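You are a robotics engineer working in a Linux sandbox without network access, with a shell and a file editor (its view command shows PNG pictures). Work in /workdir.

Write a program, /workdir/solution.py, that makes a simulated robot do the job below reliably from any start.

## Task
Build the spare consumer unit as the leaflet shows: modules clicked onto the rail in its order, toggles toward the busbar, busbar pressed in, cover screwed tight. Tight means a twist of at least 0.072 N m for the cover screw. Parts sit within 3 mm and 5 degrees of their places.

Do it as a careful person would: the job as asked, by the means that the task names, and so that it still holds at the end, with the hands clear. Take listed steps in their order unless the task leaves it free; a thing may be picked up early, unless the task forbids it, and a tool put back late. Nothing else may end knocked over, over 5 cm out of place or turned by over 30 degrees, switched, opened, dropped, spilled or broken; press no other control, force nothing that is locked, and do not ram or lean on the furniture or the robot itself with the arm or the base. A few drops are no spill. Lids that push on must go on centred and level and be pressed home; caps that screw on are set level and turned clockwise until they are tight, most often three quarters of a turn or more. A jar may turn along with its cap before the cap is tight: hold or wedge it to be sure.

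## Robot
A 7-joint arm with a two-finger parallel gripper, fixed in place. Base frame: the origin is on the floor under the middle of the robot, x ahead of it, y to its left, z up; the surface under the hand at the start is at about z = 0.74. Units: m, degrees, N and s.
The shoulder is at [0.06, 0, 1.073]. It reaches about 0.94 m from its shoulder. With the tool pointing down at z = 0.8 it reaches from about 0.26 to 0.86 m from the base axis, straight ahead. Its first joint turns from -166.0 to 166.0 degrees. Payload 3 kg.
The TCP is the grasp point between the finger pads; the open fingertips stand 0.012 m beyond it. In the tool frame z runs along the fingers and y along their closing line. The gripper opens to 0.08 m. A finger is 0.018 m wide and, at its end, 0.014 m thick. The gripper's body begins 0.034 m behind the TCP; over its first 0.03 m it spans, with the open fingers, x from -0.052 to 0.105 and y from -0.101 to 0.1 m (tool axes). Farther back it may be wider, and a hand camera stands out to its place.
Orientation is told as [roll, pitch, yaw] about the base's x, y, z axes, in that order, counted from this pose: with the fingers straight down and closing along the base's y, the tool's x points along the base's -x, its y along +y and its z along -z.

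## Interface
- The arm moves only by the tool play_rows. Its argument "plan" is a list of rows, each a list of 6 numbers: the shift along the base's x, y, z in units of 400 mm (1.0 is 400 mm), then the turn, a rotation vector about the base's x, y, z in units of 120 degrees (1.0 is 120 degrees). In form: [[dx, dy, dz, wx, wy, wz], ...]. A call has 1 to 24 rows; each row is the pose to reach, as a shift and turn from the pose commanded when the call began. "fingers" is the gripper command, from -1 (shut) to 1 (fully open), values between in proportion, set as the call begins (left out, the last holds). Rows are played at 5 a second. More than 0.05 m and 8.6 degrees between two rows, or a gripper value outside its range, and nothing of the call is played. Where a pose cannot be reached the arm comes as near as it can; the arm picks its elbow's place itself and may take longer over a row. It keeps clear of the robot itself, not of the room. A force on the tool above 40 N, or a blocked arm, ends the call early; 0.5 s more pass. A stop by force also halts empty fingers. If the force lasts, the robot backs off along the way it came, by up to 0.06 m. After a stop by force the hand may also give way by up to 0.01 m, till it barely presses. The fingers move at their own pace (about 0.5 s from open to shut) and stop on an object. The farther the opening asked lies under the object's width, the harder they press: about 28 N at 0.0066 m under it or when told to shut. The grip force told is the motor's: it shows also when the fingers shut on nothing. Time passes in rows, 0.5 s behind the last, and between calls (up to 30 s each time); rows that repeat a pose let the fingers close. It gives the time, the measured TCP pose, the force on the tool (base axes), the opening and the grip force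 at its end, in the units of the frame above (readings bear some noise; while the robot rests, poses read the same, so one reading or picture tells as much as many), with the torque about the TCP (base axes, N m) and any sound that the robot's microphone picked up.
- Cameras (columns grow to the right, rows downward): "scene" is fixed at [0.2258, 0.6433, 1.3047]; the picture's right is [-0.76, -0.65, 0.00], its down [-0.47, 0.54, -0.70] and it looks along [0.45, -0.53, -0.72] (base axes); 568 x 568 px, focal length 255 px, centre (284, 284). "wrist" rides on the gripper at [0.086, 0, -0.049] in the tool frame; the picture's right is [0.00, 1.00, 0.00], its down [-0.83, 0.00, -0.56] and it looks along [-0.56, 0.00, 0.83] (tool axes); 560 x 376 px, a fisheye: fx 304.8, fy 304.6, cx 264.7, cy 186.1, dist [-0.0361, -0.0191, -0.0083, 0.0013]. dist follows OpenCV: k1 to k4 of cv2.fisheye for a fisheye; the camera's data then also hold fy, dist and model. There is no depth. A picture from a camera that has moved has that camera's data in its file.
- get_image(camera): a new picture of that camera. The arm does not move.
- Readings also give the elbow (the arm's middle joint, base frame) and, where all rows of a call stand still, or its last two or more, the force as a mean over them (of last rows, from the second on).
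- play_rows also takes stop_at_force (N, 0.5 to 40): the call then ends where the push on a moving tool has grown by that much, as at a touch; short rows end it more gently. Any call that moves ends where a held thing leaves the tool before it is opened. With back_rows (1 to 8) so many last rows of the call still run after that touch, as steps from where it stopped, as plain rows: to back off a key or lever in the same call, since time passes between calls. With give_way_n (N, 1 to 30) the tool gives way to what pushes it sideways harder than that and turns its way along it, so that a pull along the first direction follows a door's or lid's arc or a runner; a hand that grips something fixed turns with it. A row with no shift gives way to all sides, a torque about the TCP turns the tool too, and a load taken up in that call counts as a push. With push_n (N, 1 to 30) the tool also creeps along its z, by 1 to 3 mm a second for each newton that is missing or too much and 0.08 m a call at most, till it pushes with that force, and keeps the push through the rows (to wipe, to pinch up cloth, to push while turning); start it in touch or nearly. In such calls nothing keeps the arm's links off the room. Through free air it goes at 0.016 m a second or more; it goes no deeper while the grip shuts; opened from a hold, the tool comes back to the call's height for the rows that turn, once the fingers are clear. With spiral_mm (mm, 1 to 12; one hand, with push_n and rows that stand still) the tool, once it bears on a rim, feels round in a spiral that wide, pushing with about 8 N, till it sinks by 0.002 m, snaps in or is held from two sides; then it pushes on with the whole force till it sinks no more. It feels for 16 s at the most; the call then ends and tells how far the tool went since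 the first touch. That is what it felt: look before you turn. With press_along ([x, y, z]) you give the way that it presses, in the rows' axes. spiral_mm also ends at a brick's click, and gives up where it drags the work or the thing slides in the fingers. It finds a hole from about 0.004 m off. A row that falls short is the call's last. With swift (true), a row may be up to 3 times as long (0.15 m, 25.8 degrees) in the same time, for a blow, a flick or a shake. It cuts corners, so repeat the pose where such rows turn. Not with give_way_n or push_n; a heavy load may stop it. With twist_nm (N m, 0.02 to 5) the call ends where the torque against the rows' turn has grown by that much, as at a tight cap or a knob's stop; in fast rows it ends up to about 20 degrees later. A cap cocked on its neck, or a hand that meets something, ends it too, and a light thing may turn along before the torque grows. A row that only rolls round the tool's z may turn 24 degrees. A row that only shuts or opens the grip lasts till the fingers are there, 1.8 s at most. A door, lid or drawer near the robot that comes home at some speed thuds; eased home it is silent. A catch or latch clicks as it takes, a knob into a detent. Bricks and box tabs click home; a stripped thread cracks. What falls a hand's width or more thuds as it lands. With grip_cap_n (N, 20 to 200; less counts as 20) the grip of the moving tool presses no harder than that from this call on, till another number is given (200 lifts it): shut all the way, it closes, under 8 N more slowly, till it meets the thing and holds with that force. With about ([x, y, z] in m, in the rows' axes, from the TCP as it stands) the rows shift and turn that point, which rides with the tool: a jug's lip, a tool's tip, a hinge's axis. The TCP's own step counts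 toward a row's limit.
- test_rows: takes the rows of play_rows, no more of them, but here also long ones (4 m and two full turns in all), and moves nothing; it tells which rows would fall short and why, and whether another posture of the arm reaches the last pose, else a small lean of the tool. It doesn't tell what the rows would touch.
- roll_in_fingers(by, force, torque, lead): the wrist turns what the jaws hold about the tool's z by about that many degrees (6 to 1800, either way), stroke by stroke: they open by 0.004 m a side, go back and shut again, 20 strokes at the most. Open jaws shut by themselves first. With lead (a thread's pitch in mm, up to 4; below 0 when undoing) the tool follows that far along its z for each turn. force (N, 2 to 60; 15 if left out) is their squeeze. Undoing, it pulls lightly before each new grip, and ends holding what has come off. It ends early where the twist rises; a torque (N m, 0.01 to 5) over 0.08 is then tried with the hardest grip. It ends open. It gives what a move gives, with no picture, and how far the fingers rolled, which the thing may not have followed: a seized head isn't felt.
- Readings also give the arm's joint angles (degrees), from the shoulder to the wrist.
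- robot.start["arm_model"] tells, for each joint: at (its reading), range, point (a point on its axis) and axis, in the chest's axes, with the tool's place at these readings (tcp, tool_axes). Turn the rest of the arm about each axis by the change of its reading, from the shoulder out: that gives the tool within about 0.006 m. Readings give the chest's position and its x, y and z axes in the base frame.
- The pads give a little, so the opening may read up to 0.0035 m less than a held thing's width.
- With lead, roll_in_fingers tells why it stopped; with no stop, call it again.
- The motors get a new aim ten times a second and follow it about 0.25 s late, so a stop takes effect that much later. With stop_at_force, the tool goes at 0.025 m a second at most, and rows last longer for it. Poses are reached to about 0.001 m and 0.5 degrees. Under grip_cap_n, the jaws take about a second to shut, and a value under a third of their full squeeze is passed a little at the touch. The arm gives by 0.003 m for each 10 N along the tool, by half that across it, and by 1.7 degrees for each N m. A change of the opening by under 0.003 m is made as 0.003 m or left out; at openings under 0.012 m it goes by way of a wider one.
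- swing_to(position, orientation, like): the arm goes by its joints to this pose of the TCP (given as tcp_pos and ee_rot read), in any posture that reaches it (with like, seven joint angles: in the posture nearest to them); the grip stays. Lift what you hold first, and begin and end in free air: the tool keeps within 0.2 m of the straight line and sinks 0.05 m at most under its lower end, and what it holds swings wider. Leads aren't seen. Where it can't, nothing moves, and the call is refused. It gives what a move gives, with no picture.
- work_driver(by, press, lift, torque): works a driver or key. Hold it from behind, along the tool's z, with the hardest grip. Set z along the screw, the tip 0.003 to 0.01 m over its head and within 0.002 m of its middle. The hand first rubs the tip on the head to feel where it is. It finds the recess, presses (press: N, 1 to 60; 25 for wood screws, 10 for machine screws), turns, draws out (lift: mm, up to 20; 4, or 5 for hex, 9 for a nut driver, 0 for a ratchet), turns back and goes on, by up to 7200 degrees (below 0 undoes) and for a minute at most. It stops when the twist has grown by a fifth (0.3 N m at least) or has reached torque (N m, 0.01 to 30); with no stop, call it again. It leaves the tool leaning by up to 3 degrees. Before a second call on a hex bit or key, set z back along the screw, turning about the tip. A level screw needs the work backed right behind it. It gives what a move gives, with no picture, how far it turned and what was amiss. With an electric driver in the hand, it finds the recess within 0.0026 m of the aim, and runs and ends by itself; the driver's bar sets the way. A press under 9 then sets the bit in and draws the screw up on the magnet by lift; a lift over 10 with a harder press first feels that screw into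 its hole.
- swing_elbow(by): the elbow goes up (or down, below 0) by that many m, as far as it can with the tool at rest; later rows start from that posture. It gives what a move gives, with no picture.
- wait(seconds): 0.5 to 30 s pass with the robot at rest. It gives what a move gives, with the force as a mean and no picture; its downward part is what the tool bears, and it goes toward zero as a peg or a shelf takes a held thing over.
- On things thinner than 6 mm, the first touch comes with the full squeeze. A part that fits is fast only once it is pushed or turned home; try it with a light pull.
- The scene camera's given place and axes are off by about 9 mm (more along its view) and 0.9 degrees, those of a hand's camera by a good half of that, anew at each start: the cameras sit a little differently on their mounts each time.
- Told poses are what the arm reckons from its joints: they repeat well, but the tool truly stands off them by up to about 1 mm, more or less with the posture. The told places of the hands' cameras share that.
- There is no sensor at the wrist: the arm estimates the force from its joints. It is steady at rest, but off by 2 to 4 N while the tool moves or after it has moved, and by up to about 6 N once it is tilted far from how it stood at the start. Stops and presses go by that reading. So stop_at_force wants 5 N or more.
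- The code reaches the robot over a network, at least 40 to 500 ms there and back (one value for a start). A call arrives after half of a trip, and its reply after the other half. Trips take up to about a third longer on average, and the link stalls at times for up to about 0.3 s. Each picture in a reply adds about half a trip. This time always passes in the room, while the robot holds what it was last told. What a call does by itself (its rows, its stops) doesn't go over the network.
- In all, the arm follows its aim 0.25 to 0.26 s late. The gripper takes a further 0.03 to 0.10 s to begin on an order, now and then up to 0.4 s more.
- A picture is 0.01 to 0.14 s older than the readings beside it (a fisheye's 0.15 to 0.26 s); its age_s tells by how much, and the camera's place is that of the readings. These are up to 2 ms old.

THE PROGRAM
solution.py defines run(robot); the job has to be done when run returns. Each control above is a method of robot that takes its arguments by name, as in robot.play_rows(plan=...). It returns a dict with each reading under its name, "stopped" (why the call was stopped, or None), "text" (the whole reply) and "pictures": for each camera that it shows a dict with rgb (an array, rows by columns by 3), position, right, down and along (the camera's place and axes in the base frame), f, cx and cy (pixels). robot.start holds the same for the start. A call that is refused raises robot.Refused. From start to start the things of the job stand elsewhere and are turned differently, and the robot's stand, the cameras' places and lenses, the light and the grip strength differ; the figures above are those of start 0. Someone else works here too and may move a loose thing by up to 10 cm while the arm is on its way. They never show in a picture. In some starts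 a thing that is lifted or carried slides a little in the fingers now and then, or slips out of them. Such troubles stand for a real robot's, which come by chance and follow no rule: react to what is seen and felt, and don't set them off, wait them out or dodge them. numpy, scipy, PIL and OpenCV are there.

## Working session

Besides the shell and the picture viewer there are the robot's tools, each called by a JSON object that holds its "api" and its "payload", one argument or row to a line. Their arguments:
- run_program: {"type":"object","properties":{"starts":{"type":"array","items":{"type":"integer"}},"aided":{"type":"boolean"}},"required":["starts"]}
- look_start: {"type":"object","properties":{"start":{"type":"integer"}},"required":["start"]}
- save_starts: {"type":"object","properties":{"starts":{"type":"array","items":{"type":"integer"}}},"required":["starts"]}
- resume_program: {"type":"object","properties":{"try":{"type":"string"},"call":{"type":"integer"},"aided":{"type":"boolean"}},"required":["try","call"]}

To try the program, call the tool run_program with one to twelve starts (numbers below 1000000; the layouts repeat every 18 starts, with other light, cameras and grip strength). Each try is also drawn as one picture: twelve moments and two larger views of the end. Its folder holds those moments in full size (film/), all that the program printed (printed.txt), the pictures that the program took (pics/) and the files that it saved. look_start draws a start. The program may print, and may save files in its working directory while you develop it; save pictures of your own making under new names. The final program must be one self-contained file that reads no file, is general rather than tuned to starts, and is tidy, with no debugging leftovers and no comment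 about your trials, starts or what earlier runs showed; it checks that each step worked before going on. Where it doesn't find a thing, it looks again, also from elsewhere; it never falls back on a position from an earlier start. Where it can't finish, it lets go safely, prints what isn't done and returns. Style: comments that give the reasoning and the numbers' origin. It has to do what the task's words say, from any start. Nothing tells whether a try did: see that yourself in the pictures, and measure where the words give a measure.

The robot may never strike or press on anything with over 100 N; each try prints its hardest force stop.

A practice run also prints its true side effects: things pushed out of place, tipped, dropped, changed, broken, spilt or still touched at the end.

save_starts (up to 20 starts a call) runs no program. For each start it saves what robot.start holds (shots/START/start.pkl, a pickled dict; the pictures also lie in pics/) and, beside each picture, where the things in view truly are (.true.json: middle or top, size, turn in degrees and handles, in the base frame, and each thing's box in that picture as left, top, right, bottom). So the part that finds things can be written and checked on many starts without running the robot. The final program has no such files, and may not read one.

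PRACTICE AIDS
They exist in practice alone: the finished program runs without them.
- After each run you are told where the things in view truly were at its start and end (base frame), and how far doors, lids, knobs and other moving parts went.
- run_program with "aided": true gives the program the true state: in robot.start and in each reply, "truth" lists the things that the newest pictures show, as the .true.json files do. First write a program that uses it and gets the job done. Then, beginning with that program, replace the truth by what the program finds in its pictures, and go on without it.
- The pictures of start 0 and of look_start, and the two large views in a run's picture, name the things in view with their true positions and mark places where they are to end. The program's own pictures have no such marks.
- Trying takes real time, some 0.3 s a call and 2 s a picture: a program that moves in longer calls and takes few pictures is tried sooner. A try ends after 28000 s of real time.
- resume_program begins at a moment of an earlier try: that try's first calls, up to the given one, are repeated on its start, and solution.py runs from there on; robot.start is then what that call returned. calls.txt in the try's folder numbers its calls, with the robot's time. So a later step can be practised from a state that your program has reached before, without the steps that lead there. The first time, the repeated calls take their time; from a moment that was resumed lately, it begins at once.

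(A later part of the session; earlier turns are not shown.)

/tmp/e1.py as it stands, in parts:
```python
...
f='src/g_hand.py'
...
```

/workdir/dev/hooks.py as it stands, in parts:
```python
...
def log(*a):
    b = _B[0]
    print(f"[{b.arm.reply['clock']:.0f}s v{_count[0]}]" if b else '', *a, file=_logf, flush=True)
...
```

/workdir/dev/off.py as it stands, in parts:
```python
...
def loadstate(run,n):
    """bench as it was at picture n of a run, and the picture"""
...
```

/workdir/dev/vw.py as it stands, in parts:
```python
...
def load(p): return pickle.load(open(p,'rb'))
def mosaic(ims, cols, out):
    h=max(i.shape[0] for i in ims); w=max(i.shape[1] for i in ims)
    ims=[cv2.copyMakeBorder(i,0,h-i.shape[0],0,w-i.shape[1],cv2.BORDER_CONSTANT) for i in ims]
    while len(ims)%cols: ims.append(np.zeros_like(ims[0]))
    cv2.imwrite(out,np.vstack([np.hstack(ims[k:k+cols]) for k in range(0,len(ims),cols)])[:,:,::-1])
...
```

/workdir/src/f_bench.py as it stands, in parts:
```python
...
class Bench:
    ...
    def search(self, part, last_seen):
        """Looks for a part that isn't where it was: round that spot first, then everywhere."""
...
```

```bash
cd /workdir; cat src/i_job.py src/j_run.py; cat dev/hooks.py dev/t13.py dev/off.py
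```

```text
# ---------------------------------------------------------------------------- the job

TRIES = 6


class Job:
    """The leaflet's steps."""

    def __init__(self, hand):
        self.hand, self.bench, self.arm = hand, hand.bench, hand.arm
        self.driver, self.miscount = Screwdriver(hand), 0

    def tool(self, x=0.0, y=0.0, z=0.0):
        """The tool's pose that holds the part so many mm off its place."""
        return self.hand.tool_for(self.bench.base.pose @ pose(np.array([x, y, z]) * MM) @ self.bench.held.place)

    def height(self):
        """How many mm over its place the held part is."""
        return (self.arm.pose[2, 3] - self.tool()[2, 3]) / MM

    def hover(self, *offset):
        """Carries the part over its place, and looks how it sits and where the unit is."""
        self.bench.travel(self.tool(*offset))
        self.bench.align(self.hand.inspect())

    def leave(self):
        """Lets go of a part that is in its place."""
        part = self.bench.held
        self.hand.let_go(self.bench.base.pose @ part.place)
        part.mounted = True

    def attempt(self, step, *arguments):
        """Tries a step until it has worked; after trouble the hand is freed and looks anew."""
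        for count in range(1, TRIES + 1):
            try:
                if count > 1:
                    self.recover()
                return step(*arguments)
            except Trouble:
                if count == TRIES:
                    raise

    def recover(self):
        """Ends with empty fingers, well above the bench."""
        hand, arm = self.hand, self.arm
        if self.driver.in_use and hand.holds():
            arm.aim = arm.pose
            self.driver.withdraw(0.025)
            self.driver.put_back()
        self.driver.in_use = False
        hand.free()

    def rescue(self, screw, coming):
        """A screw that lies where the coming parts would keep the hand out is moved first."""
        hand, bench = self.hand, self.bench

        def cost(things):
            planner = Planner(self.arm.joints, screw, things, bench.frame)
            regular = planner.costs(screw.spun(screw.pose)).min()
            pinch = regular > 4 and planner.pinch()
            return min(regular, pinch.cost) if pinch else regular

        if screw.pose is None:
            try:
                bench.search(screw, bench.at())
            except Trouble:  # it may come to light once more parts are gone
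                return
        for _ in range(3):
            fixed = [thing for thing in bench.things() if not isinstance(thing, Part) or thing.mounted]
            later = cost(fixed + [part.placed(bench.base.pose @ part.place) for part in coming])
            if later < 4 or later < cost(bench.things(screw)):
                return
            hand.fetch(screw, park=True)

    def mount_module(self, module):
        hand, bench, arm = self.hand, self.bench, self.arm
        hand.fetch(module)
        # Brushing a neighbour pops it off the rail. So where there is room the module comes down
        # 3 mm beside it, closes up just above the rail's end stops, and tries from the far side inward.
        later = bench.modules[bench.modules.index(module) + 1:]
        beside, first = (3, 0.4) if not later else (0, 0) if later[0].mounted else (3, 1)
        self.hover(0, beside, 80)
        arm.move(self.tool(0, beside, 78))
        if hand.feel(self.tool(0, beside, 14), step=0.005):
            raise Trouble(f"the {module.name} met something on its way to the rail")
        for x, y in ((0, 0), (0, -0.6), (-1, 0), (1, 0), (0, -1.2), (0, 0.8), (-1, -0.8), (1, -0.8), (-2, 0), (2, 0)):
            arm.settle(self.tool(x + 0.5, first + y, 13))
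            hand.feel(self.tool(x + 0.5, first + y, -3), step=0.002)
            if self.height() < 3.5 and hand.press(30):
                return self.leave()
        raise Trouble(f"the {module.name} doesn't click onto the rail")

    def check_catches(self):
        """Counts by ear whether all that has clicked still holds. A module that has popped off
        is pressed on again; one that has left its place counts as loose again."""
        bench = self.bench

        def mounted():
            return [part for part in (*bench.modules, bench.busbar) if part.mounted]

        def missing():
            return len(mounted()) - self.arm.catches - self.miscount

        if missing() > 0 and not bench.busbar.mounted:
            views = [bench.look(bench.base.middle, 0.24, bench.heading + yaw, 62) for yaw in (-30, 40)]
            bench.align(views[-1])
            for module in mounted():
                trial = module.placed(module.pose)
                merit = fit([trial], views, bench.things(module), (6, 4, 3, 2, 1.5))
                metres, degrees = gap(trial.pose, module.pose)
                if metres > 3.5 * MM or degrees > 5 or merit * colour_match(trial, views, bench.things(module)) < 0.15:
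                    module.pose, module.mounted = trial.pose, False
        for module in reversed(bench.modules):
            if module.mounted and missing() > 0:
                # Clear of the toggle; the shut fingers are 18 mm wide along the rail.
                self.hand.poke(carry(module.pose, (0.009, 0, 0.068)), bench.heading + 90, 24)
        self.miscount += missing()

    def mount_busbar(self):
        hand, bench, arm, busbar = self.hand, self.bench, self.arm, self.bench.busbar
        hand.fetch(busbar)
        self.hover(0, 0, 42)
        if hand.feel(self.tool(0, 0, 13), step=0.004):
            raise Trouble("the busbar met something on its way to the modules")
        # The prongs have 0.7 mm to spare in the modules' slot, and are 8.8 mm long.
        for x in (0, -0.8, 0.8, -1.6, 1.6, -2.4, 2.4, -3.2, 3.2):
            arm.settle(self.tool(x, 0, 12))
            hand.feel(self.tool(x, 0, -2), step=0.002)
            if self.height() < 6:
                break
        else:
            raise Trouble("the busbar's prongs don't find their slot")
        snaps = arm.heard["snap"]
        self.leave()
        hand.poke(carry(busbar.pose, (0, 0, 0.0258)), bench.heading, 35)
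        if arm.heard["snap"] == snaps:
            busbar.mounted = False
            raise Trouble("the busbar doesn't snap in")

    def mount_cover(self):
        hand, bench, arm = self.hand, self.bench, self.arm
        # The cover in the hand will hide the base.
        bench.align(bench.look(bench.base.middle, 0.25, bench.heading + 45, 75))
        hand.fetch(bench.cover)
        bench.travel(self.tool(0, 0, 58))
        hand.inspect()
        arm.move(self.tool(0, 0, 56))
        hand.feel(self.tool(0, 0, 10), step=0.004)
        for x, y in spots(2, 2, 0.7):
            arm.settle(self.tool(x, y, max(9, self.height() + 2)))
            hand.feel(self.tool(x, y, -4), step=0.002)
            if self.height() < 3:
                hand.press(15)
                return self.leave()
        raise Trouble("the cover doesn't go on")

    def peck(self, about, reach, lift):
        """Pecks with the held screw round a spot (mm off its place) till it sinks in; gives where.
        Held by a corner of the fingers, it would be turned aside if it were dragged."""
        hand, arm, level = self.hand, self.arm, self.height()
        # The pads centre it, so it is the less sure along them.
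        along = bearing(np.cross(self.tool()[:3, 1] @ self.bench.base.pose[:3, :3], Z))
        for spot in spots(*reach):
            x, y = about + carry(turn(Z, along), (*spot, 0))[:2]
            over, down = (self.tool(x, y, level + z) for z in (lift, -1.6))
            arm.play([shift(z=over[2, 3] - arm.aim[2, 3]) @ arm.aim] * 2 + [over] * 3 + [down] * 2)
            hand.check_hold()
            if self.height() < level - 0.8:
                hand.feel(self.tool(x, y, -4), step=0.002)
                if self.height() < level - 2:
                    return np.array([x, y])
        raise Trouble("the screw doesn't find its hole")

    def insert(self, screw):
        """The cover's hole leaves a screw 0.5 mm, and the post's under it less."""
        hand, arm = self.hand, self.arm
        hand.fetch(screw)
        self.hover(0, 0, 50)
        arm.move(self.tool(7, 0, 13), step=0.02)
        hand.feel(self.tool(7, 0, 0), step=0.002)
        level = self.height()  # with its tip on the cover: 5 as planned
        if not 2.5 < level < 9:
            raise Trouble("the screw doesn't sit in the fingers as planned")
        spot = self.peck(np.zeros(2), (3.6, 1.5, 0.7), 2.5)
        if self.height() > level - 4.7:  # it stands on the post's rim, 3 mm down
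            self.peck(spot, (2.1, 1.1, 0.5), 1.5)
        hand.rise(0.5 * MM)
        self.leave()

    def set_screw(self, screw):
        """Stands a screw in its hole, and looks that it does. It drops until its thread meets
        the post's, with the head's top 8.5 mm over the cover; tight, that is 4 mm."""
        bench = self.bench
        if not screw.mounted:
            self.insert(screw)
        hole = carry(bench.base.pose, (0, screw.place[1, 3], PLATE))
        merit, where, _ = bench.examine(hole + 0.005 * Z)
        where, height = where if merit > screw.least_merit else None, np.inf
        # The pictures tell a screw that has fallen over, but its height only to 6 mm.
        if where is None or abs(where[2, 2]) > 0.9 and np.linalg.norm((where[:3, 3] - hole)[:2]) < 4 * MM:
            height = 0.0085 + self.hand.touch(hole + 0.0085 * Z, bench.heading + 90)
            self.hand.rise(0.04)
        screw.mounted = bool(0.0025 < height < 0.0115)
        screw.pose = pose(hole + np.clip(height, 0.004, 0.0085) * Z) if screw.mounted else where
        if not screw.mounted:
            raise Trouble("the screw doesn't stand in its hole")

    def tighten(self, screw):
        if not self.driver.in_use:
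            if self.bench.driver.home is not None:  # a go that failed may have upset the screw
                self.attempt(self.set_screw, screw)
            self.driver.take()
        self.driver.tighten(screw)

    def return_driver(self):
        """Puts the driver back, and looks that it lies where it lay."""
        for _ in range(3):
            if self.driver.in_use:
                self.driver.put_back()
            self.bench.locate(self.bench.driver)
            if self.driver.is_home():
                return
            self.driver.take()
        raise Trouble("the screwdriver doesn't stay in its place")

    def build(self):
        bench = self.bench
        self.attempt(bench.get_to_know)
        for screw in bench.screws:
            self.attempt(self.rescue, screw, bench.modules)
        for _ in range(2 * len(bench.modules)):
            loose = [module for module in bench.modules if not module.mounted]
            if loose:
                self.attempt(self.mount_module, loose[0])
                self.attempt(self.check_catches)
        if not all(module.mounted for module in bench.modules):
            raise Trouble("the modules don't stay on the rail")
        self.attempt(self.mount_busbar)
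        self.attempt(self.check_catches)
        for screw in bench.screws:
            self.attempt(self.rescue, screw, [bench.cover])
        self.attempt(self.mount_cover)
        for step, screw in itertools.product((self.set_screw, self.tighten), bench.screws):
            self.attempt(step, screw)
        self.attempt(self.return_driver)

    def give_up(self):
        """Lets go in the usual way if that works, and else on whatever is under the hand."""
        for way in (self.recover, self.hand.free, self.hand.set_down_here):
                return way()
            self.arm.aim = self.arm.pose

    def undone(self):
        bench = self.bench
        parts = (*bench.modules, bench.busbar, bench.cover, *bench.screws)
        return [f"{part.name} not mounted" for part in parts if not part.mounted] \
            + [f"{screw.name} not tight" for screw in bench.screws if screw.mounted and not screw.tight] \
            + ["screwdriver not put back"] * (bench.driver.home is not None and not self.driver.is_home())


def run(robot):
    job = Job(Hand(Bench(Arm(robot))))
    try:
        job.build()
    except Exception as error:  # whatever it was, the hand must not be left holding a part
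        print(f"Gave up: {error}.")
        job.give_up()
    undone = job.undone()
    print("Not done: " + ", ".join(undone) + "." if undone else "The unit is built and both screws are tight.")


# ---- development hooks
import pickle, time, sys
_count = [0]
_B = [None]
def _saving_snap(self):
    _B[0] = self
    r = self.arm.listen(self.arm.robot.get_image(camera="wrist")); picture = r["pictures"]["wrist"]
    if r.get('heard'): log('heard in get_image', r['heard'])
    _count[0] += 1
    p = {k: v for k, v in picture.items() if k != 'rgb'}
    p['jpg'] = cv2.imencode('.jpg', np.asarray(picture['rgb']), [cv2.IMWRITE_JPEG_QUALITY, 98, cv2.IMWRITE_JPEG_SAMPLING_FACTOR, cv2.IMWRITE_JPEG_SAMPLING_FACTOR_444])[1]
    pickle.dump(dict(pic=p, tool=self.arm.pose, opening=self.arm.opening, mount=self.mount.error, white=self.mount.white, base=self.base.pose,
                     clock=self.arm.reply['clock'], leaflet=self.leaflet.pose, board=self.board.pose,
                     held=self.held and (self.loose + self.screws).index(self.held), in_hand=self.in_hand,
                     things=[(t.name, t.pose, t.mounted) for t in self.loose + self.screws]), open(f'v{_count[0]:03d}.pkl', 'wb'))
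    view = View(picture, self.arm.pose, self.arm.opening, self.mount); view.number = _count[0]
    return view
Bench.snap = _saving_snap
_logf = open('log.txt', 'w')
def log(*a):
    b = _B[0]
    print(f"[{b.arm.reply['clock']:.0f}s v{_count[0]}]" if b else '', *a, file=_logf, flush=True)
def tell(p, shape=None):
    if p is None: return 'none'
    l = inverse(_B[0].frame) @ p; m = (carry(l, shape.middle) if shape else l[:3, 3]) * 1000
    return f"({m[0]:.1f},{m[1]:.1f},{m[2]:.1f}) up{np.round(l[2,:3],2).tolist()} yaw{bearing(l[:3,0] if abs(l[2,0])<.7 else l[:3,1]):.1f}"
def telltool(p):
    t = inverse(_B[0].frame) @ p
    return f"({t[0,3]*1e3:.1f},{t[1,3]*1e3:.1f},{t[2,3]*1e3:.1f}) y{wrap(tool_yaw(t)):.0f} p{np.degrees(np.arcsin(t[2,0])):.0f}"
def wrapf(owner, name, after):
    f = getattr(owner, name) if owner else globals()[name]
    def g(*a, **k):
        try: r = f(*a, **k)
        except Trouble as e:
            log(name, 'TROUBLE', e); raise
        try: after(r, *a, **{n: v for n, v in k.items() if n != 'spare'})
        except Exception as e: log('HOOK', name, repr(e))
        return r
    setattr(owner, name, g) if owner else globals().__setitem__(name, g)
def _mv(m, *a):
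    log('move', m.part.name, tell(m.start, m.part.shape), telltool(m.start @ m.grip.tool), '->', tell(m.goal, m.part.shape), telltool(m.goal @ m.grip.tool), f'w{m.grip.width*1e3:.0f} cost {m.cost:.1f}', 'FINAL' * m.final)
wrapf(None, 'next_move', _mv)
wrapf(None, 'find', lambda r, t, *a: log('find', t.name, round(r[0], 2), tell(r[1], t.shape)))
_measure = measure
def measure(t, views, *a):
    r = _measure(t, views, *a)
    if len(views) <= 3 and (len(views) >= 2 or r < 0.3) and sys._getframe(1).f_code.co_name != 'rolled_fits': log('  measure', t.name, len(views), round(r, 2), tell(t.pose, t.shape))
    return r
wrapf(Bench, 'review', lambda r, *a: r and log('gone', [t.name for t in r]))
wrapf(Hand, 'take', lambda r, h, *a: log('take', r, 'w', h.arm.opening))
wrapf(Hand, 'feel', lambda r, h, *a, **k: log('  feel', r, tell(h.held_pose) if h.bench.held else telltool(h.arm.pose), 'F', h.arm.force))
_inspect = Hand.inspect
def _ins(h, *a, **k):
    old = h.bench.in_hand
    try: return _inspect(h, *a, **k)
    finally:
        d = h.bench.in_hand @ inverse(old)
        log('inspect', np.round(d[:3, 3] * 1e3, 1), np.round(np.degrees(rotation_between(old, h.bench.in_hand)), 1))
Hand.inspect = _ins
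def _play(r, arm, *a, **k):
    extra = [l for l in arm.reply['text'].split('\n') if not l.startswith(('clock','tcp_pos','ee_rot','force:','ft_torque','gripper_width','finger_force','joint','elbow','chest','mean force')) and 'as much as was asked' not in l and not l.startswith('stops so far')]
    if extra: log('    !', ' / '.join(extra)[:300], 'F', arm.force, 'w', arm.opening, 'q', arm.reply['joint angles'] if 'snap' not in extra[0] else '')
wrapf(Arm, 'play', _play)
wrapf(Arm, 'lift_elbow', _play)
wrapf(Arm, 'move', lambda *a, **k: None)
wrapf(Hand, 'sighting', lambda r, h, *g: r is not None and log('  sighting', np.round((r @ inverse(h.bench.in_hand))[:3, 3] * 1e3, 1), np.round(np.degrees(rotation_between(h.bench.in_hand, r)), 1)))
wrapf(Hand, 'press', lambda r, h, *a: log('  press', r, tell(h.held_pose) if h.bench.held else telltool(h.arm.pose), 'F', h.arm.force))
def resume(robot, run, n):
    """state of an earlier try at its picture n"""
    start = robot.start
    robot.start = {**pickle.load(open(f"/workdir/shots/{int(run.split('start')[1]) % 18}/start.pkl", 'rb'))}
    arm = Arm(robot); b = Bench(arm); robot.start = start; arm._note(start); arm.aim = arm.pose
    d = pickle.load(open(f'/workdir/runs/{run}/v{n:03d}.pkl', 'rb'))
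    b.mount.error = d['mount']; b.mount.white = d['white']; b.base.pose = d['base']; b.board.pose = d.get('board', d['base']); b.leaflet.pose = d['leaflet']
    for t, (nm, p, m) in zip(b.loose + b.screws, d['things']): t.pose, t.mounted = p, m
    _B[0] = b
    return arm, b, Hand(b)
def _reaches(self, goals):
    try: t = self.robot.test_rows(plan=self._rows(goals))["text"]
    except self.robot.Refused as e: t = 'refused ' + str(e)
    if 'every row is in reach' not in t: log('    test', telltool(goals[-1]), t[:200].replace('\n', ' / '), np.round(self.reply['joint angles']).tolist())
    return 'every row is in reach' in t
Arm.reaches = _reaches
wrapf(Hand, 'free', lambda *a: log('freed'))
wrapf(Bench, 'travel', lambda r, b, *a: (abs(b.arm.reply['joint angles'][4]) > 90 or abs(b.arm.reply['joint angles'][2]) > 60) and log('    posture', np.round(b.arm.reply['joint angles']).tolist()))
for _n in ('mount_module', 'mount_busbar', 'mount_cover', 'set_screw'): wrapf(Job, _n, lambda r, j, *a, n=_n: log('DONE', n, *[t.name for t in a], 'catches', j.arm.catches))
for _n in ('rescue', 'check_catches'): wrapf(Job, _n, lambda *a: None)
wrapf(CloseUps, 'screw', lambda r, c: log('  screw', len(c.patches), round(r[0], 2), tell(r[1], SCREW)))
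wrapf(Bench, 'align', lambda r, b, v: log('  align', tell(b.base.pose)))
wrapf(Hand, 'touch', lambda r, *a: log('  touch', round(r * 1e3, 1)))
wrapf(Hand, 'lower_to', lambda r, h, p, g: log('  lowered', tell(p.pose, p.shape), telltool(h.arm.pose)))
_height = Job.height
def _h(j):
    r = _height(j)
    if j.bench.held.shape is SCREW: log('    tip', (carry(inverse(j.bench.base.pose) @ j.hand.held_pose, (0, 0, -.018)) * 1e3).round(1), j.arm.force, j.arm.opening)
    return r
Job.height = _h
wrapf(None, 'find_tip', lambda r, *a: log('  tip', round(r[0], 2), (r[1] * 1e3).round(1)))
wrapf(Screwdriver, 'land', lambda r, s, screw, *a: log('  land', r, 'expected', round((screw.pose[2,3]-s.level-RECESS) * 1e3, 2), 'is', round(s.height() * 1e3, 2), (np.array(a)*1e3).round(1)))
def _roll(r, s, angles, **k):
    if angles[-1]: log('    roll', round(angles[-1]), r, 'h', round(s.height() * 1e3, 2), 'T', s.arm.reply['ft_torque'][2], 'F', s.arm.force[2], 'w', s.arm.opening, 'q7', s.arm.reply['joint angles'][6], 'lag', round(wrap(tool_yaw(s.arm.pose) - tool_yaw(s.arm.aim)), 1))
wrapf(Screwdriver, 'roll', _roll)
for _n in ('take', 'put_back', 'tighten', 'pivot'): wrapf(Screwdriver, _n, lambda r, s, *a, n=_n: log('DONE driver', n, s.arm.opening, telltool(s.arm.pose)))
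wrapf(Screwdriver, 'gauge', lambda *a: None)
wrapf(Screwdriver, 'withdraw', lambda *a: None)
wrapf(Job, 'recover', lambda *a: None)
wrapf(Job, 'return_driver', lambda r, j: log('DONE return', tell(j.bench.driver.pose, DRIVER), 'home', tell(j.bench.driver.home, DRIVER)))
import traceback
_build = Job.build
def _b(j):
    try: _build(j)
    except Exception:
        log(traceback.format_exc()); raise
    finally: print('clock', round(j.arm.reply['clock']), 'cpu', round(time.process_time()), 'heard', dict(j.arm.heard))
Job.build = _b
wrapf(Job, 'peck', lambda r, j, *a: log('  peck', r.round(1), a[1]))
wrapf(Job, 'insert', lambda *a: None)


def run(robot):
    import os
    k = int(os.getcwd().split('start')[-1]); rng = np.random.default_rng(k)
    arm = Arm(robot); b = Bench(arm); hand = Hand(b); job = Job(hand)
    try:
        job.attempt(b.get_to_know)
        n = {0: 0, 1: 0, 7: 1, 10: 2, 12: 1, 13: 3, 15: 2}[k]
        for m in b.modules[:n]: job.attempt(job.mount_module, m)
        order = {0: (0, 2, 8), 1: (1, 4, 3), 7: (1, 6, 8), 10: (2, 8, 4), 12: (8, 3, 1), 13: (3, 4, 6), 15: (6, 2, 5)}[k]
        for i, y in zip(order, rng.permutation([-25, 40, 112])):
            m = b.modules[i]
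            job.attempt(hand.fetch, m)
            at = b.base.pose @ shift(rng.uniform(-.06, .02), (y + rng.uniform(-15, 15)) * MM, 0.095) @ turn(Z, rng.uniform(-20, 20)) @ turn(X, rng.choice([-1, 1]) * rng.uniform(5, 22))
            b.travel(hand.tool_for(at))
            arm.grip(0.07); b.held = None; m.pose = None; hand.rise(0.08)
            x, y, _ = carry(inverse(b.frame), at[:3, 3]); first = _count[0] + 1
            for dx, dy, yaw in ((-0.05, 0, 0), (0, -0.06, -60), (0.04, 0, 0), (0, 0.06, 70)):
                b.look(b.at(x + dx, y + dy), 0.28, b.heading + yaw, 78)
            b.look(b.at(x, y), 0.25, b.heading + 30, 55)
            truth = robot.get_image(camera='wrist').get('truth')
            pickle.dump(truth, open(f'truth{first}.pkl', 'wb'))
            log('DROP', i, m.name, first, round(x * 1e3), round(y * 1e3), dict(arm.heard))
    except Trouble as e:
        print('TROUBLE', e)
    print('cpu', round(time.process_time()), 'clock', arm.reply['clock'])
"""offline access to the library and to saved views"""
import glob, pickle, sys, time
exec(''.join(open(f).read() for f in sorted(glob.glob('/workdir/src/[a-z]_*.py'))))
from vw import mosaic
def loadv(path, mount=None):
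    d = pickle.load(open(path, 'rb')); p = dict(d['pic']); p['rgb'] = cv2.imdecode(p['jpg'], 1)
    if mount is None: mount = Mount(); mount.error = d['mount']
    v = View(p, d['tool'], d['opening'], mount); v.d = d; v.raw = p['rgb']; return v
def draw(v, things, sc=1.5, others=(), crop=None, color=(255,0,255)):
    im = cv2.resize(v.raw, None, fx=sc, fy=sc, interpolation=cv2.INTER_CUBIC); U=[]
    for t in things:
        if t.pose is None: continue
        uv = v.outline(t, [o for o in (*others,*things) if o is not t and o.pose is not None])[1]; U.append(uv)
        for u in (uv+.5)*sc-.5: cv2.circle(im,(int(u[0]*16),int(u[1]*16)),9,color,-1,cv2.LINE_AA,4)
    if crop and U and len(U:=np.vstack(U)):
        a=np.maximum(U.min(0)-crop,0)*sc; b=(U.max(0)+crop)*sc; im=im[int(a[1]):int(b[1]),int(a[0]):int(b[0])]
    return np.ascontiguousarray(im[::-1, ::-1])

def loadrun(k, first=-17, last=None):
    fs = sorted(glob.glob(f'/workdir/data/{k}/v*.pkl'))
    d = pickle.load(open(fs[-1], 'rb')); m = Mount(); m.error = d['mount']
    return [loadv(f, m) for f in fs[first:last]], d['base']

def setwhite(views, B):
    base = Thing('base', BASE, B); w = []
    for v in views:
        px, pa = v.faces(base, ()); w.append(v.sample(v.rgb, v.project(px[pa == 'white'])))
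    w = np.vstack(w); w = w[w.max(1) < 248]
    views[0].mount.white = np.median(w / w[:, 1:2], 0) * np.percentile(w[:, 1], 80)
def tell(t, B):
    if t.pose is None: return 'none'
    l = inverse(B) @ t.pose; m = carry(l, t.shape.middle) * 1000
    return f"({m[0]:.1f},{m[1]:.1f},{m[2]:.1f}) up{np.round(l[2,:3],2).tolist()} yaw{bearing(l[:3,0] if abs(l[2,0])<.7 else l[:3,1]):.0f}"

S={n:module_shape(*a) for n,a in dict(red=(1,'red','black'),green=(1,'green','black'),blue=(1,'blue','black'),yellow=(1,'yellow','black'),main=(2,'white','red'),safety=(2,'grey','black'),blank=(1,'black',None)).items()}
S.update(cover=COVER,driver=DRIVER,busbar=BUSBAR,base=BASE,board=BOARD,leaflet=LEAFLET,screw=SCREW)
def loadworld(k):
    views,B=loadrun(k,-17,None); th,e,w=pickle.load(open(f'/workdir/data/things{k}.pkl','rb'))
    views[0].mount.error=e; views[0].mount.white=w
    return views,[Thing(n,S[n],p) for n,p in th],th[0][1]
def joints(k): return Joints(pickle.load(open(f'/workdir/shots/{k}/start.pkl','rb')))
def tellmove(m,B,shape):
    if m is None: return None
    def one(p):
        t=inverse(B)@p@m.grip.tool
        return f"{tell(Thing('',shape,p),B)} tool yaw {wrap(tool_yaw(t)):.0f} pitch {np.degrees(np.arcsin(t[2,0])):.0f}"
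    return f"{one(m.start)} -> {one(m.goal)} w{m.grip.width*1000:.0f} {'FINAL' if m.final else ''}"

class FakeArm:
    def __init__(s,k=0):
        s.robot=type('R',(),{})(); s.robot.start=pickle.load(open(f'/workdir/shots/{k}/start.pkl','rb'))
        s.joints=Joints(s.robot.start); s.pose=s.aim=read_pose(s.robot.start); s.opening=.08; s.reply=s.robot.start
def loadstate(run,n):
    """bench as it was at picture n of a run, and the picture"""
    k=int(run.split('start')[1])%18
    d=pickle.load(open(f'/workdir/runs/{run}/v{n:03d}.pkl','rb'))
    b=Bench(FakeArm(k)); b.mount.error=d['mount']; b.mount.white=d['white']; b.base.pose=d['base']; b.board.pose=d.get('board',d['base']); b.leaflet.pose=d['leaflet']
    for t,(nm,p,m) in zip(b.loose+b.screws,d['things']): t.pose,t.mounted=p,m
    b.in_hand=d['in_hand']; b.arm.pose=b.arm.aim=d['tool']; b.arm.opening=d['opening']
    if d['held'] is not None: b.held=(b.loose+b.screws)[d['held']]
    return b,loadv(f'/workdir/runs/{run}/v{n:03d}.pkl',b.mount)
```

```bash
cd /workdir; grep -h DROP runs/038_start*/log.txt | head -30; for r in runs/038_start*; do echo $r; ls $r | grep truth; done; python3 -c "
import pickle
t=pickle.load(open('runs/038_start0/'+sorted(f for f in __import__('os').listdir('runs/038_start0') if f.startswith('truth'))[0],'rb'))
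for x in t: print(x)
" | cut -c1-260 | head -20; cat dev/v1.py dev/v3.py dev/vw.py; cat o lg build.sh
```

```text
[196s v31] DROP 0 main switch 27 -57 97 {'snap': 0, 'pop': 0}
[251s v39] DROP 2 green breaker 35 -2 -24 {'snap': 0, 'pop': 0}
[305s v47] DROP 8 blank module 43 -60 51 {'snap': 0, 'pop': 0}
[175s v31] DROP 1 safety switch 27 -48 -12 {'snap': 0, 'pop': 0}
[220s v39] DROP 4 blue breaker 35 -27 41 {'snap': 0, 'pop': 0}
[265s v47] DROP 3 red breaker 43 -17 107 {'snap': 0, 'pop': 0}
[344s v48] DROP 2 green breaker 44 -44 122 {'snap': 2, 'pop': 0}
[387s v56] DROP 8 blank module 52 -5 51 {'snap': 2, 'pop': 0}
[430s v64] DROP 4 blue breaker 60 6 -30 {'snap': 2, 'pop': 0}
[220s v37] DROP 8 blank module 33 16 31 {'snap': 1, 'pop': 0}
[263s v45] DROP 3 red breaker 41 -7 101 {'snap': 1, 'pop': 0}
[347s v57] DROP 1 safety switch 53 -60 -24 {'snap': 1, 'pop': 0}
[309s v43] DROP 3 red breaker 39 8 122 {'snap': 3, 'pop': 0}
[355s v51] DROP 4 blue breaker 47 -11 25 {'snap': 3, 'pop': 0}
[399s v59] DROP 6 yellow breaker 55 -37 -15 {'snap': 3, 'pop': 0}
[603s v75] DROP 6 yellow breaker 71 5 -30 {'snap': 2, 'pop': 0}
[649s v83] DROP 2 green breaker 79 -3 107 {'snap': 2, 'pop': 0}
[697s v91] DROP 5 blue breaker 87 2 50 {'snap': 2, 'pop': 0}
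[261s v40] DROP 1 safety switch 36 2 -33 {'snap': 1, 'pop': 0}
[312s v48] DROP 6 yellow breaker 44 -59 122 {'snap': 1, 'pop': 0}
[388s v61] DROP 8 blank module 57 -38 33 {'snap': 1, 'pop': 0}
runs/038_start0
truth27.pkl
truth35.pkl
truth43.pkl
runs/038_start1
truth27.pkl
truth35.pkl
truth43.pkl
runs/038_start10
truth44.pkl
truth52.pkl
truth60.pkl
runs/038_start12
truth33.pkl
truth41.pkl
truth53.pkl
runs/038_start13
truth39.pkl
truth47.pkl
truth55.pkl
runs/038_start15
truth71.pkl
truth79.pkl
truth87.pkl
runs/038_start7
truth36.pkl
truth44.pkl
truth57.pkl
{'name': 'front cover', 'centre': [0.608, -0.038, 0.778], 'size': [0.263, 0.157, 0.052], 'yaw': -90.0, 'tilt': 0, 'foot_top_z': [0.752, 0.804]}
{'name': 'main switch', 'centre': [0.555, 0.342, 0.813], 'size': [0.036, 0.084, 0.076], 'yaw': -81.0, 'tilt': 38, 'foot_top_z': [0.756, 0.871]}
{'name': 'safety switch', 'centre': [0.639, 0.589, 0.77], 'size': [0.036, 0.084, 0.076], 'yaw': 51.0, 'tilt': 90, 'foot_top_z': [0.752, 0.787]}
{'name': 'forty amp breaker', 'centre': [0.483, 0.545, 0.79], 'size': [0.018, 0.084, 0.076], 'yaw': -90.0, 'tilt': 0, 'foot_top_z': [0.752, 0.828]}
{'name': 'thirty-two amp breaker', 'centre': [0.613, 0.44, 0.79], 'size': [0.018, 0.084, 0.076], 'yaw': -90.0, 'tilt': 0, 'foot_top_z': [0.752, 0.828]}
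{'name': 'sixteen amp breaker', 'centre': [0.483, 0.635, 0.79], 'size': [0.018, 0.084, 0.076], 'yaw': -90.0, 'tilt': 0, 'foot_top_z': [0.752, 0.828]}
{'name': 'sixteen amp breaker', 'centre': [0.483, 0.445, 0.79], 'size': [0.018, 0.084, 0.076], 'yaw': -90.0, 'tilt': 0, 'foot_top_z': [0.752, 0.828]}
{'name': 'six amp breaker', 'centre': [0.483, 0.495, 0.79], 'size': [0.018, 0.084, 0.076], 'yaw': -90.0, 'tilt': 0, 'foot_top_z': [0.752, 0.828]}
{'name': 'six amp breaker', 'centre': [0.613, 0.64, 0.79], 'size': [0.018, 0.084, 0.076], 'yaw': -90.0, 'tilt': 0, 'foot_top_z': [0.752, 0.828]}
{'name': 'blank module', 'centre': [0.483, 0.59, 0.786], 'size': [0.018, 0.084, 0.068], 'yaw': -90.0, 'tilt': 0, 'foot_top_z': [0.752, 0.82]}
{'name': 'busbar', 'centre': [0.449, 0.183, 0.756], 'size': [0.14, 0.009, 0.026], 'yaw': -6.0, 'tilt': 90, 'foot_top_z': [0.752, 0.761]}
{'name': 'cover screw', 'centre': [0.494, 0.212, 0.755], 'size': [0.009, 0.009, 0.018], 'yaw': -156.0, 'tilt': 80, 'foot_top_z': [0.748, 0.763]}
{'name': 'consumer unit board', 'centre': [0.548, 0.25, 0.754], 'size': [0.86, 0.296, 0.028], 'yaw': -90.0, 'tilt': 0, 'foot_top_z': [0.74, 0.768]}
{'name': 'consumer unit base', 'centre': [0.598, 0.25, 0.787], 'size': [0.256, 0.15, 0.07], 'yaw': -90.0, 'tilt': 0, 'foot_top_z': [0.752, 0.821]}
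{'name': 'consumer unit leaflet', 'centre': [0.834, 0.226, 0.873], 'size': [0.42, 0.193, 0.265], 'yaw': -90.0, 'tilt': 0, 'foot_top_z': [0.74, 1.005]}
{'name': 'mosaic border board', 'centre': [0.507, 0.25, 0.55], 'size': [0.86, 0.296, 0.02], 'yaw': -90.0, 'tilt': 0, 'foot_top_z': [0.54, 0.56]}
# ./o v1.py RUN cols scale n...   plain pictures
from off import *
run,cols,sc=sys.argv[1],int(sys.argv[2]),float(sys.argv[3])
ims=[]
for n in sys.argv[4:]:
    v=loadv(f'/workdir/runs/{run}/v{int(n):03d}.pkl'); im=np.ascontiguousarray(cv2.resize(v.raw,None,fx=sc,fy=sc,interpolation=cv2.INTER_AREA if sc<1 else cv2.INTER_CUBIC)[::-1,::-1])
    cv2.putText(im,n,(5,20),0,.7,(0,255,0),2); ims.append(im)
mosaic(ims,cols,'/workdir/pics/a.png')
"""v3.py run:n1,n2:name size  crops round a thing with its outline"""
from off import *
ims=[]; R=int(sys.argv[1])
for a in sys.argv[2:]:
    run,ns,name=a.split(':')
    for n in ns.split(','):
        b,v=loadstate(run,int(n)); t=[t for t in b.loose+b.screws if t.name.startswith(name)][0]
        if t is b.held: t=t.placed(v.tool@b.in_hand)
        if t.pose is None: continue
        u=v.project(t.middle).astype(int); sc=200/R
        im=cv2.resize(v.raw,None,fx=sc,fy=sc,interpolation=cv2.INTER_CUBIC)
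        for p in (v.outline(t,[o for o in b.things() if o.name!=t.name])[1]+.5)*sc-.5: cv2.circle(im,(int(p[0]*16),int(p[1]*16)),12,(255,0,255),-1,cv2.LINE_AA,4)
        u=(np.clip(u,0,(560,376))*sc).astype(int)
        im=np.pad(im,((200,200),(200,200),(0,0)))[u[1]:u[1]+400,u[0]:u[0]+400]
        im=np.ascontiguousarray(im[::-1,::-1]); cv2.putText(im,n,(4,18),0,.6,(0,255,0),2); ims.append(im)
while len(ims)%4: ims.append(0*ims[0])
cv2.imwrite('/workdir/pics/a.png',np.vstack([np.hstack(ims[i:i+4]) for i in range(0,len(ims),4)])[:,:,::-1])
import pickle, sys, cv2, numpy as np
def load(p): return pickle.load(open(p,'rb'))
def mosaic(ims, cols, out):
    h=max(i.shape[0] for i in ims); w=max(i.shape[1] for i in ims)
    ims=[cv2.copyMakeBorder(i,0,h-i.shape[0],0,w-i.shape[1],cv2.BORDER_CONSTANT) for i in ims]
    while len(ims)%cols: ims.append(np.zeros_like(ims[0]))
    cv2.imwrite(out,np.vstack([np.hstack(ims[k:k+cols]) for k in range(0,len(ims),cols)])[:,:,::-1])
if __name__=='__main__':
    d,out,s,cols=sys.argv[1:5]
    ims=[]
    for n in sys.argv[5:]:
        im=load(f'{d}/{n}.pkl')['pic']['rgb'][::-1,::-1]
        ims.append(cv2.resize(im,None,fx=float(s),fy=float(s),interpolation=cv2.INTER_CUBIC))
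    mosaic(ims,int(cols),out)
#!/bin/bash
cd /workdir/dev; PYTHONPATH=/workdir/dev:$PYTHONPATH python3 "$@"
#!/bin/bash
# lg RUN from to [exclude-regex]
grep -v -E "${4:-sighting|  measure}" /workdir/runs/$1/log.txt | sed 's/np.float64//g; s/ up\[-\?0.0, 0.99, 0.16\]//g; s/ up\[-\?0.0, -\?0.0, 1.0\]//g; s/cover screw/screw/; s/ (the readings are from after the stop); the commanded pose is now the measured one//' | awk -F'[[s]' -v a=$2 -v b=$3 '$2>=a && $2<=b' | cut -c1-${W:-170}
#!/bin/bash
cd /workdir; cat src/[a-z]_*.py "$@" > solution.py; python3 -c "import ast;ast.parse(open('solution.py').read())"
```

```bash
cd /workdir; cat src/b_arm.py
```

```text
# ---------------------------------------------------------------------------- the arm

def read_pose(reply):
    rotation = Rotation.from_euler("xyz", reply["ee_rot"], degrees=True).as_matrix()
    return pose(reply["tcp_pos"], rotation) @ FINGERS_DOWN


HARD = 8  # degrees left to a joint's limit


class Joints:
    """The arm's kinematics from robot.start, to tell beforehand which poses it can reach."""

    def __init__(self, start):
        model = start["arm_model"]
        chest = pose(start["chest position"], np.transpose(start["chest axes"]))
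        self.zero = np.radians(model["at"])
        self.axes = unit(np.array(model["axis"]) @ chest[:3, :3].T)
        self.points = carry(chest, model["point"])
        self.tool = chest @ pose(model["tcp"], np.transpose(model["tool_axes"]))
        self.limits = np.array(model["range"], float)
        # The elbow is straight at 27 degrees, where the arm is singular; stay short of that.
        self.limits[3, 0] = 32
        self.limits[2] = (-100, 100)  # the elbow stays up

    def forward(self, angles):
        """For rows of joint angles (radians): the tool's poses, the joints' axes and points."""
        frame = np.tile(np.eye(4), (len(angles), 1, 1))
        axes, points = [], []
        for axis, point, angle in zip(self.axes, self.points, (angles - self.zero).T):
            axes.append(frame[:, :3, :3] @ axis)
            points.append(frame[:, :3, :3] @ point + frame[:, :3, 3])
            step = np.tile(np.eye(4), (len(angles), 1, 1))
            step[:, :3, :3] = Rotation.from_rotvec(angle[:, None] * axis).as_matrix()
            step[:, :3, 3] = point - step[:, :3, :3] @ point
            frame = frame @ step
        return frame @ self.tool, np.stack(axes, 1), np.stack(points, 1)

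    def roll_for(self, goal):
        """The last joint's angle if the arm stood in one upright plane (degrees)."""
        middle = self.limits[6].mean()
        return middle + wrap(bearing(goal[:3, 3] - self.points[0]) - tool_yaw(goal) - middle)

    def solve(self, goals):
        """Elbow-up postures (degrees) for tool poses, and each one's ease: the degrees that
        are left to the nearest joint limit, or -1 where the pose is out of reach."""
        goals = np.array(goals).reshape(-1, 4, 4)
        angles, ease = self._solve(goals, 0, np.array([1, 1, 0.1, 1, 1, 1, 1]))
        ease = np.minimum(ease, np.maximum(110 - np.abs(angles[:, 4]), HARD))
        # Where the upright plane won't do, the arm swings its elbow out and bends or flips its
        # wrist. That works, but is never counted as easy.
        for swung in ((0, 0, 0, 0, 0, -50, 0), *((-80 * s, 20, 80 * s, 40, -115 * s, 0, 80 * s) for s in BOTH)):
            hard = np.flatnonzero(ease < HARD)
            if len(hard):
                other, other_ease = self._solve(goals[hard], swung, np.ones(7))
                other_ease = np.minimum(other_ease, HARD)
                better = other_ease > ease[hard]
                angles[hard[better]], ease[hard[better]] = other[better], other_ease[better]
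        return angles, ease

    def _solve(self, goals, swung, freedom):
        q = np.radians(np.add(swung, [[bearing(g[:3, 3] - self.points[0]), 30, 0, 100, 0, 50, self.roll_for(g)]
                                      for g in goals]))
        low, high = np.radians(self.limits).T
        for _ in range(25):
            tools, axes, points = self.forward(q)
            twist = Rotation.from_matrix(goals[:, :3, :3] @ tools[:, :3, :3].transpose(0, 2, 1))
            miss = np.hstack([goals[:, :3, 3] - tools[:, :3, 3], 0.3 * twist.as_rotvec()])
            jacobian = np.concatenate([np.cross(axes, tools[:, None, :3, 3] - points), 0.3 * axes], 2)
            jacobian *= freedom[:, None]
            gram = jacobian.transpose(0, 2, 1) @ jacobian + 3e-4 * np.eye(6)
            step = (jacobian @ np.linalg.solve(gram, miss[..., None]))[..., 0] * freedom
            q = np.clip(q + step / np.maximum(1, np.abs(step).max(1, keepdims=True) / 0.4), low, high)
        ease = np.degrees(np.minimum(q - low, high - q).min(1))
        return np.degrees(q), np.where(np.linalg.norm(miss, axis=1) < 1.5 * MM, ease, -1.0)


class Arm:
    """Moves in straight lines. Rows count from the commanded pose, which the robot doesn't
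    tell: aim keeps track of it, and is set anew from the reading wherever nothing pushes."""

    def __init__(self, robot):
        self.robot = robot
        self.joints = Joints(robot.start)
        self.heard = collections.Counter()
        self._note(robot.start)
        self.aim = self.pose

    def _note(self, reply):
        self.reply = reply
        self.pose = read_pose(reply)
        self.opening = reply["gripper_width"]
        self.force = np.array(reply.get("mean force", reply["force"]), float)
        self.listen(reply)
        return reply

    def listen(self, reply):
        self.heard.update({sound: str(reply.get("heard", "")).count(sound) for sound in ("snap", "pop")})
        return reply

    @property
    def catches(self):
        """How many push fits hold: each snaps as it takes and pops as it lets go."""
        return self.heard["snap"] - self.heard["pop"]

    def _send(self, control, **arguments):
        try:
            return self._note(getattr(self.robot, control)(**arguments))
        except self.robot.Refused as refusal:
            raise NoWay(str(refusal)) from refusal

    def lift_elbow(self):
        self._send("swing_elbow", by=0.3)
        self.aim = self.pose

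    def _rows(self, goals):
        rows, last = [], np.zeros(3)
        for goal in goals:  # a turn that has passed 180 degrees goes on the same way
            near = rotation_between(self.aim, goal)
            last = min(near, near - 2 * np.pi * unit(near), key=lambda v: np.linalg.norm(v - last))
            rows.append([*((goal[:3, 3] - self.aim[:3, 3]) / 0.4), *(np.degrees(last) / 120)])
        return rows

    def reaches(self, goals):
        try:
            return "every row is in reach" in self.listen(self.robot.test_rows(plan=self._rows(goals)))["text"]
        except self.robot.Refused:
            return False

    def play(self, goals, **options):
        """Plays poses as rows; gives the reason if the robot stopped before the last."""
        for first in range(0, len(goals), 24):
            part = goals[first:first + 24]
            stopped = self._send("play_rows", plan=self._rows(part), **options)["stopped"]
            self.aim = self.pose if stopped else part[-1]
            if stopped:
                return stopped
        return None

    @staticmethod
    def line(start, goal, step, swing=8.0):
        metres, degrees = gap(start, goal)
        count = max(1, int(np.ceil(max(metres / step, degrees / swing))))
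        return [blend(start, goal, (k + 1) / count) for k in range(count)]

    def move(self, *goals, step=0.04, swing=8.0, **options):
        """Through free air, by way of the given poses. Anything in the way is trouble."""
        rows = []
        for goal in goals:
            rows += self.line(rows[-1] if rows else self.aim, goal, step, swing)
        stopped = self.play(rows + rows[-1:], **options)
        self.aim = self.pose
        metres, degrees = gap(self.pose, goals[-1])
        if stopped or metres > 5 * MM or degrees > 3:
            raise Trouble(stopped or f"the arm fell {metres / MM:.0f} mm and {degrees:.0f} degrees short")

    def settle(self, goal, **options):
        """A move, with what is left of the arm's 1 mm of tracking error taken out."""
        self.move(goal, **options)
        for _ in range(2):
            metres, degrees = gap(self.pose, goal)
            if metres > 0.35 * MM or degrees > 0.25:
                self.move(goal)

    def grip(self, opening):
        """Sets the fingers; a row that stands still lasts until they are there."""
        for _ in range(3):  # the jolt of meeting a fixed thing may halt them
            if not self.play([self.aim] * 2, fingers=float(np.clip(opening / 0.04 - 1, -1, 1))):
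                break

    def route(self, goal, height, other_way=False, drawn_in=False):
        """Poses that lead up to a height, across, and down to the goal. The hand goes round
        the robot, and turns the way that should keep its last joint inside its range. Far out,
        a leaning hand can't turn; drawn in, it turns upright and within 0.55 m."""
        a, b = first, last = [shift(z=max(0, height - m[2, 3])) @ m for m in (self.aim, goal)]
        if drawn_in:
            a, b = (tool_pose((*(m[:2, 3] * min(1, 0.55 / np.hypot(*m[:2, 3]))), m[2, 3]), tool_yaw(m)) for m in (a, b))
        azimuths = [bearing(m[:3, 3] - self.joints.points[0]) for m in (a, b)]
        spin = (azimuths[1] - azimuths[0]) - (self.joints.roll_for(b) - self.reply["joint angles"][6])
        spin += wrap(tool_yaw(b) - tool_yaw(a) - spin)
        spin -= 360 * np.sign(spin) * other_way
        unspun = pose(b[:3, 3], turn(Z, -spin)[:3, :3] @ b[:3, :3])
        count = max(1, int(np.ceil(max(abs(spin), abs(azimuths[1] - azimuths[0])) / 20)))
        across = []
        for part in np.arange(1, count + 1) / count:
            m = blend(a, unspun, part)
            radius = np.interp(part, (0, 1), [np.hypot(*p[:2, 3]) for p in (a, b)])
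            at = (*(unit(m[:2, 3]) * max(np.hypot(*m[:2, 3]), min(radius, 0.5))), m[2, 3])
            across.append(pose(at, turn(Z, spin * part)[:3, :3] @ m[:3, :3]))
        return [first, a, *across, last, goal] if drawn_in else [first, *across, goal]
```

```bash
cd /workdir; cat > dev/r1.py <<'E'
from off import *
import re
cases=[]
for f in sorted(glob.glob('/workdir/runs/038_start*/log.txt')):
    run=f.split('/')[-2]
    for l in open(f):
        m=re.search(r'DROP (\d) (.*) (\d+) (-?\d+) (-?\d+) ',l)
        if m: cases.append((run,int(m[1]),m[2],int(m[3]),int(m[4]),int(m[5])))
NAMES={'main switch':'main switch','safety switch':'safety switch','green breaker':'forty amp breaker','red breaker':'thirty-two amp breaker','blue breaker':'sixteen amp breaker','yellow breaker':'six amp breaker','blank module':'blank module'}
if __name__=='__main__':
    ims=[]
    for k,(run,i,name,n,x,y) in enumerate(cases):
        b,v=loadstate(run,n+4)
        im=np.ascontiguousarray(v.raw[20:330,80:460][::-1,::-1]); cv2.putText(im,f'{k} {run[9:]} {name}',(4,18),0,.6,(0,255,0),2); ims.append(im)
    mosaic(ims[:12],4,'/workdir/pics/a.png'); mosaic(ims[12:],4,'/workdir/pics/b.png')
E
./o r1.py
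```

```text
(no output)
```

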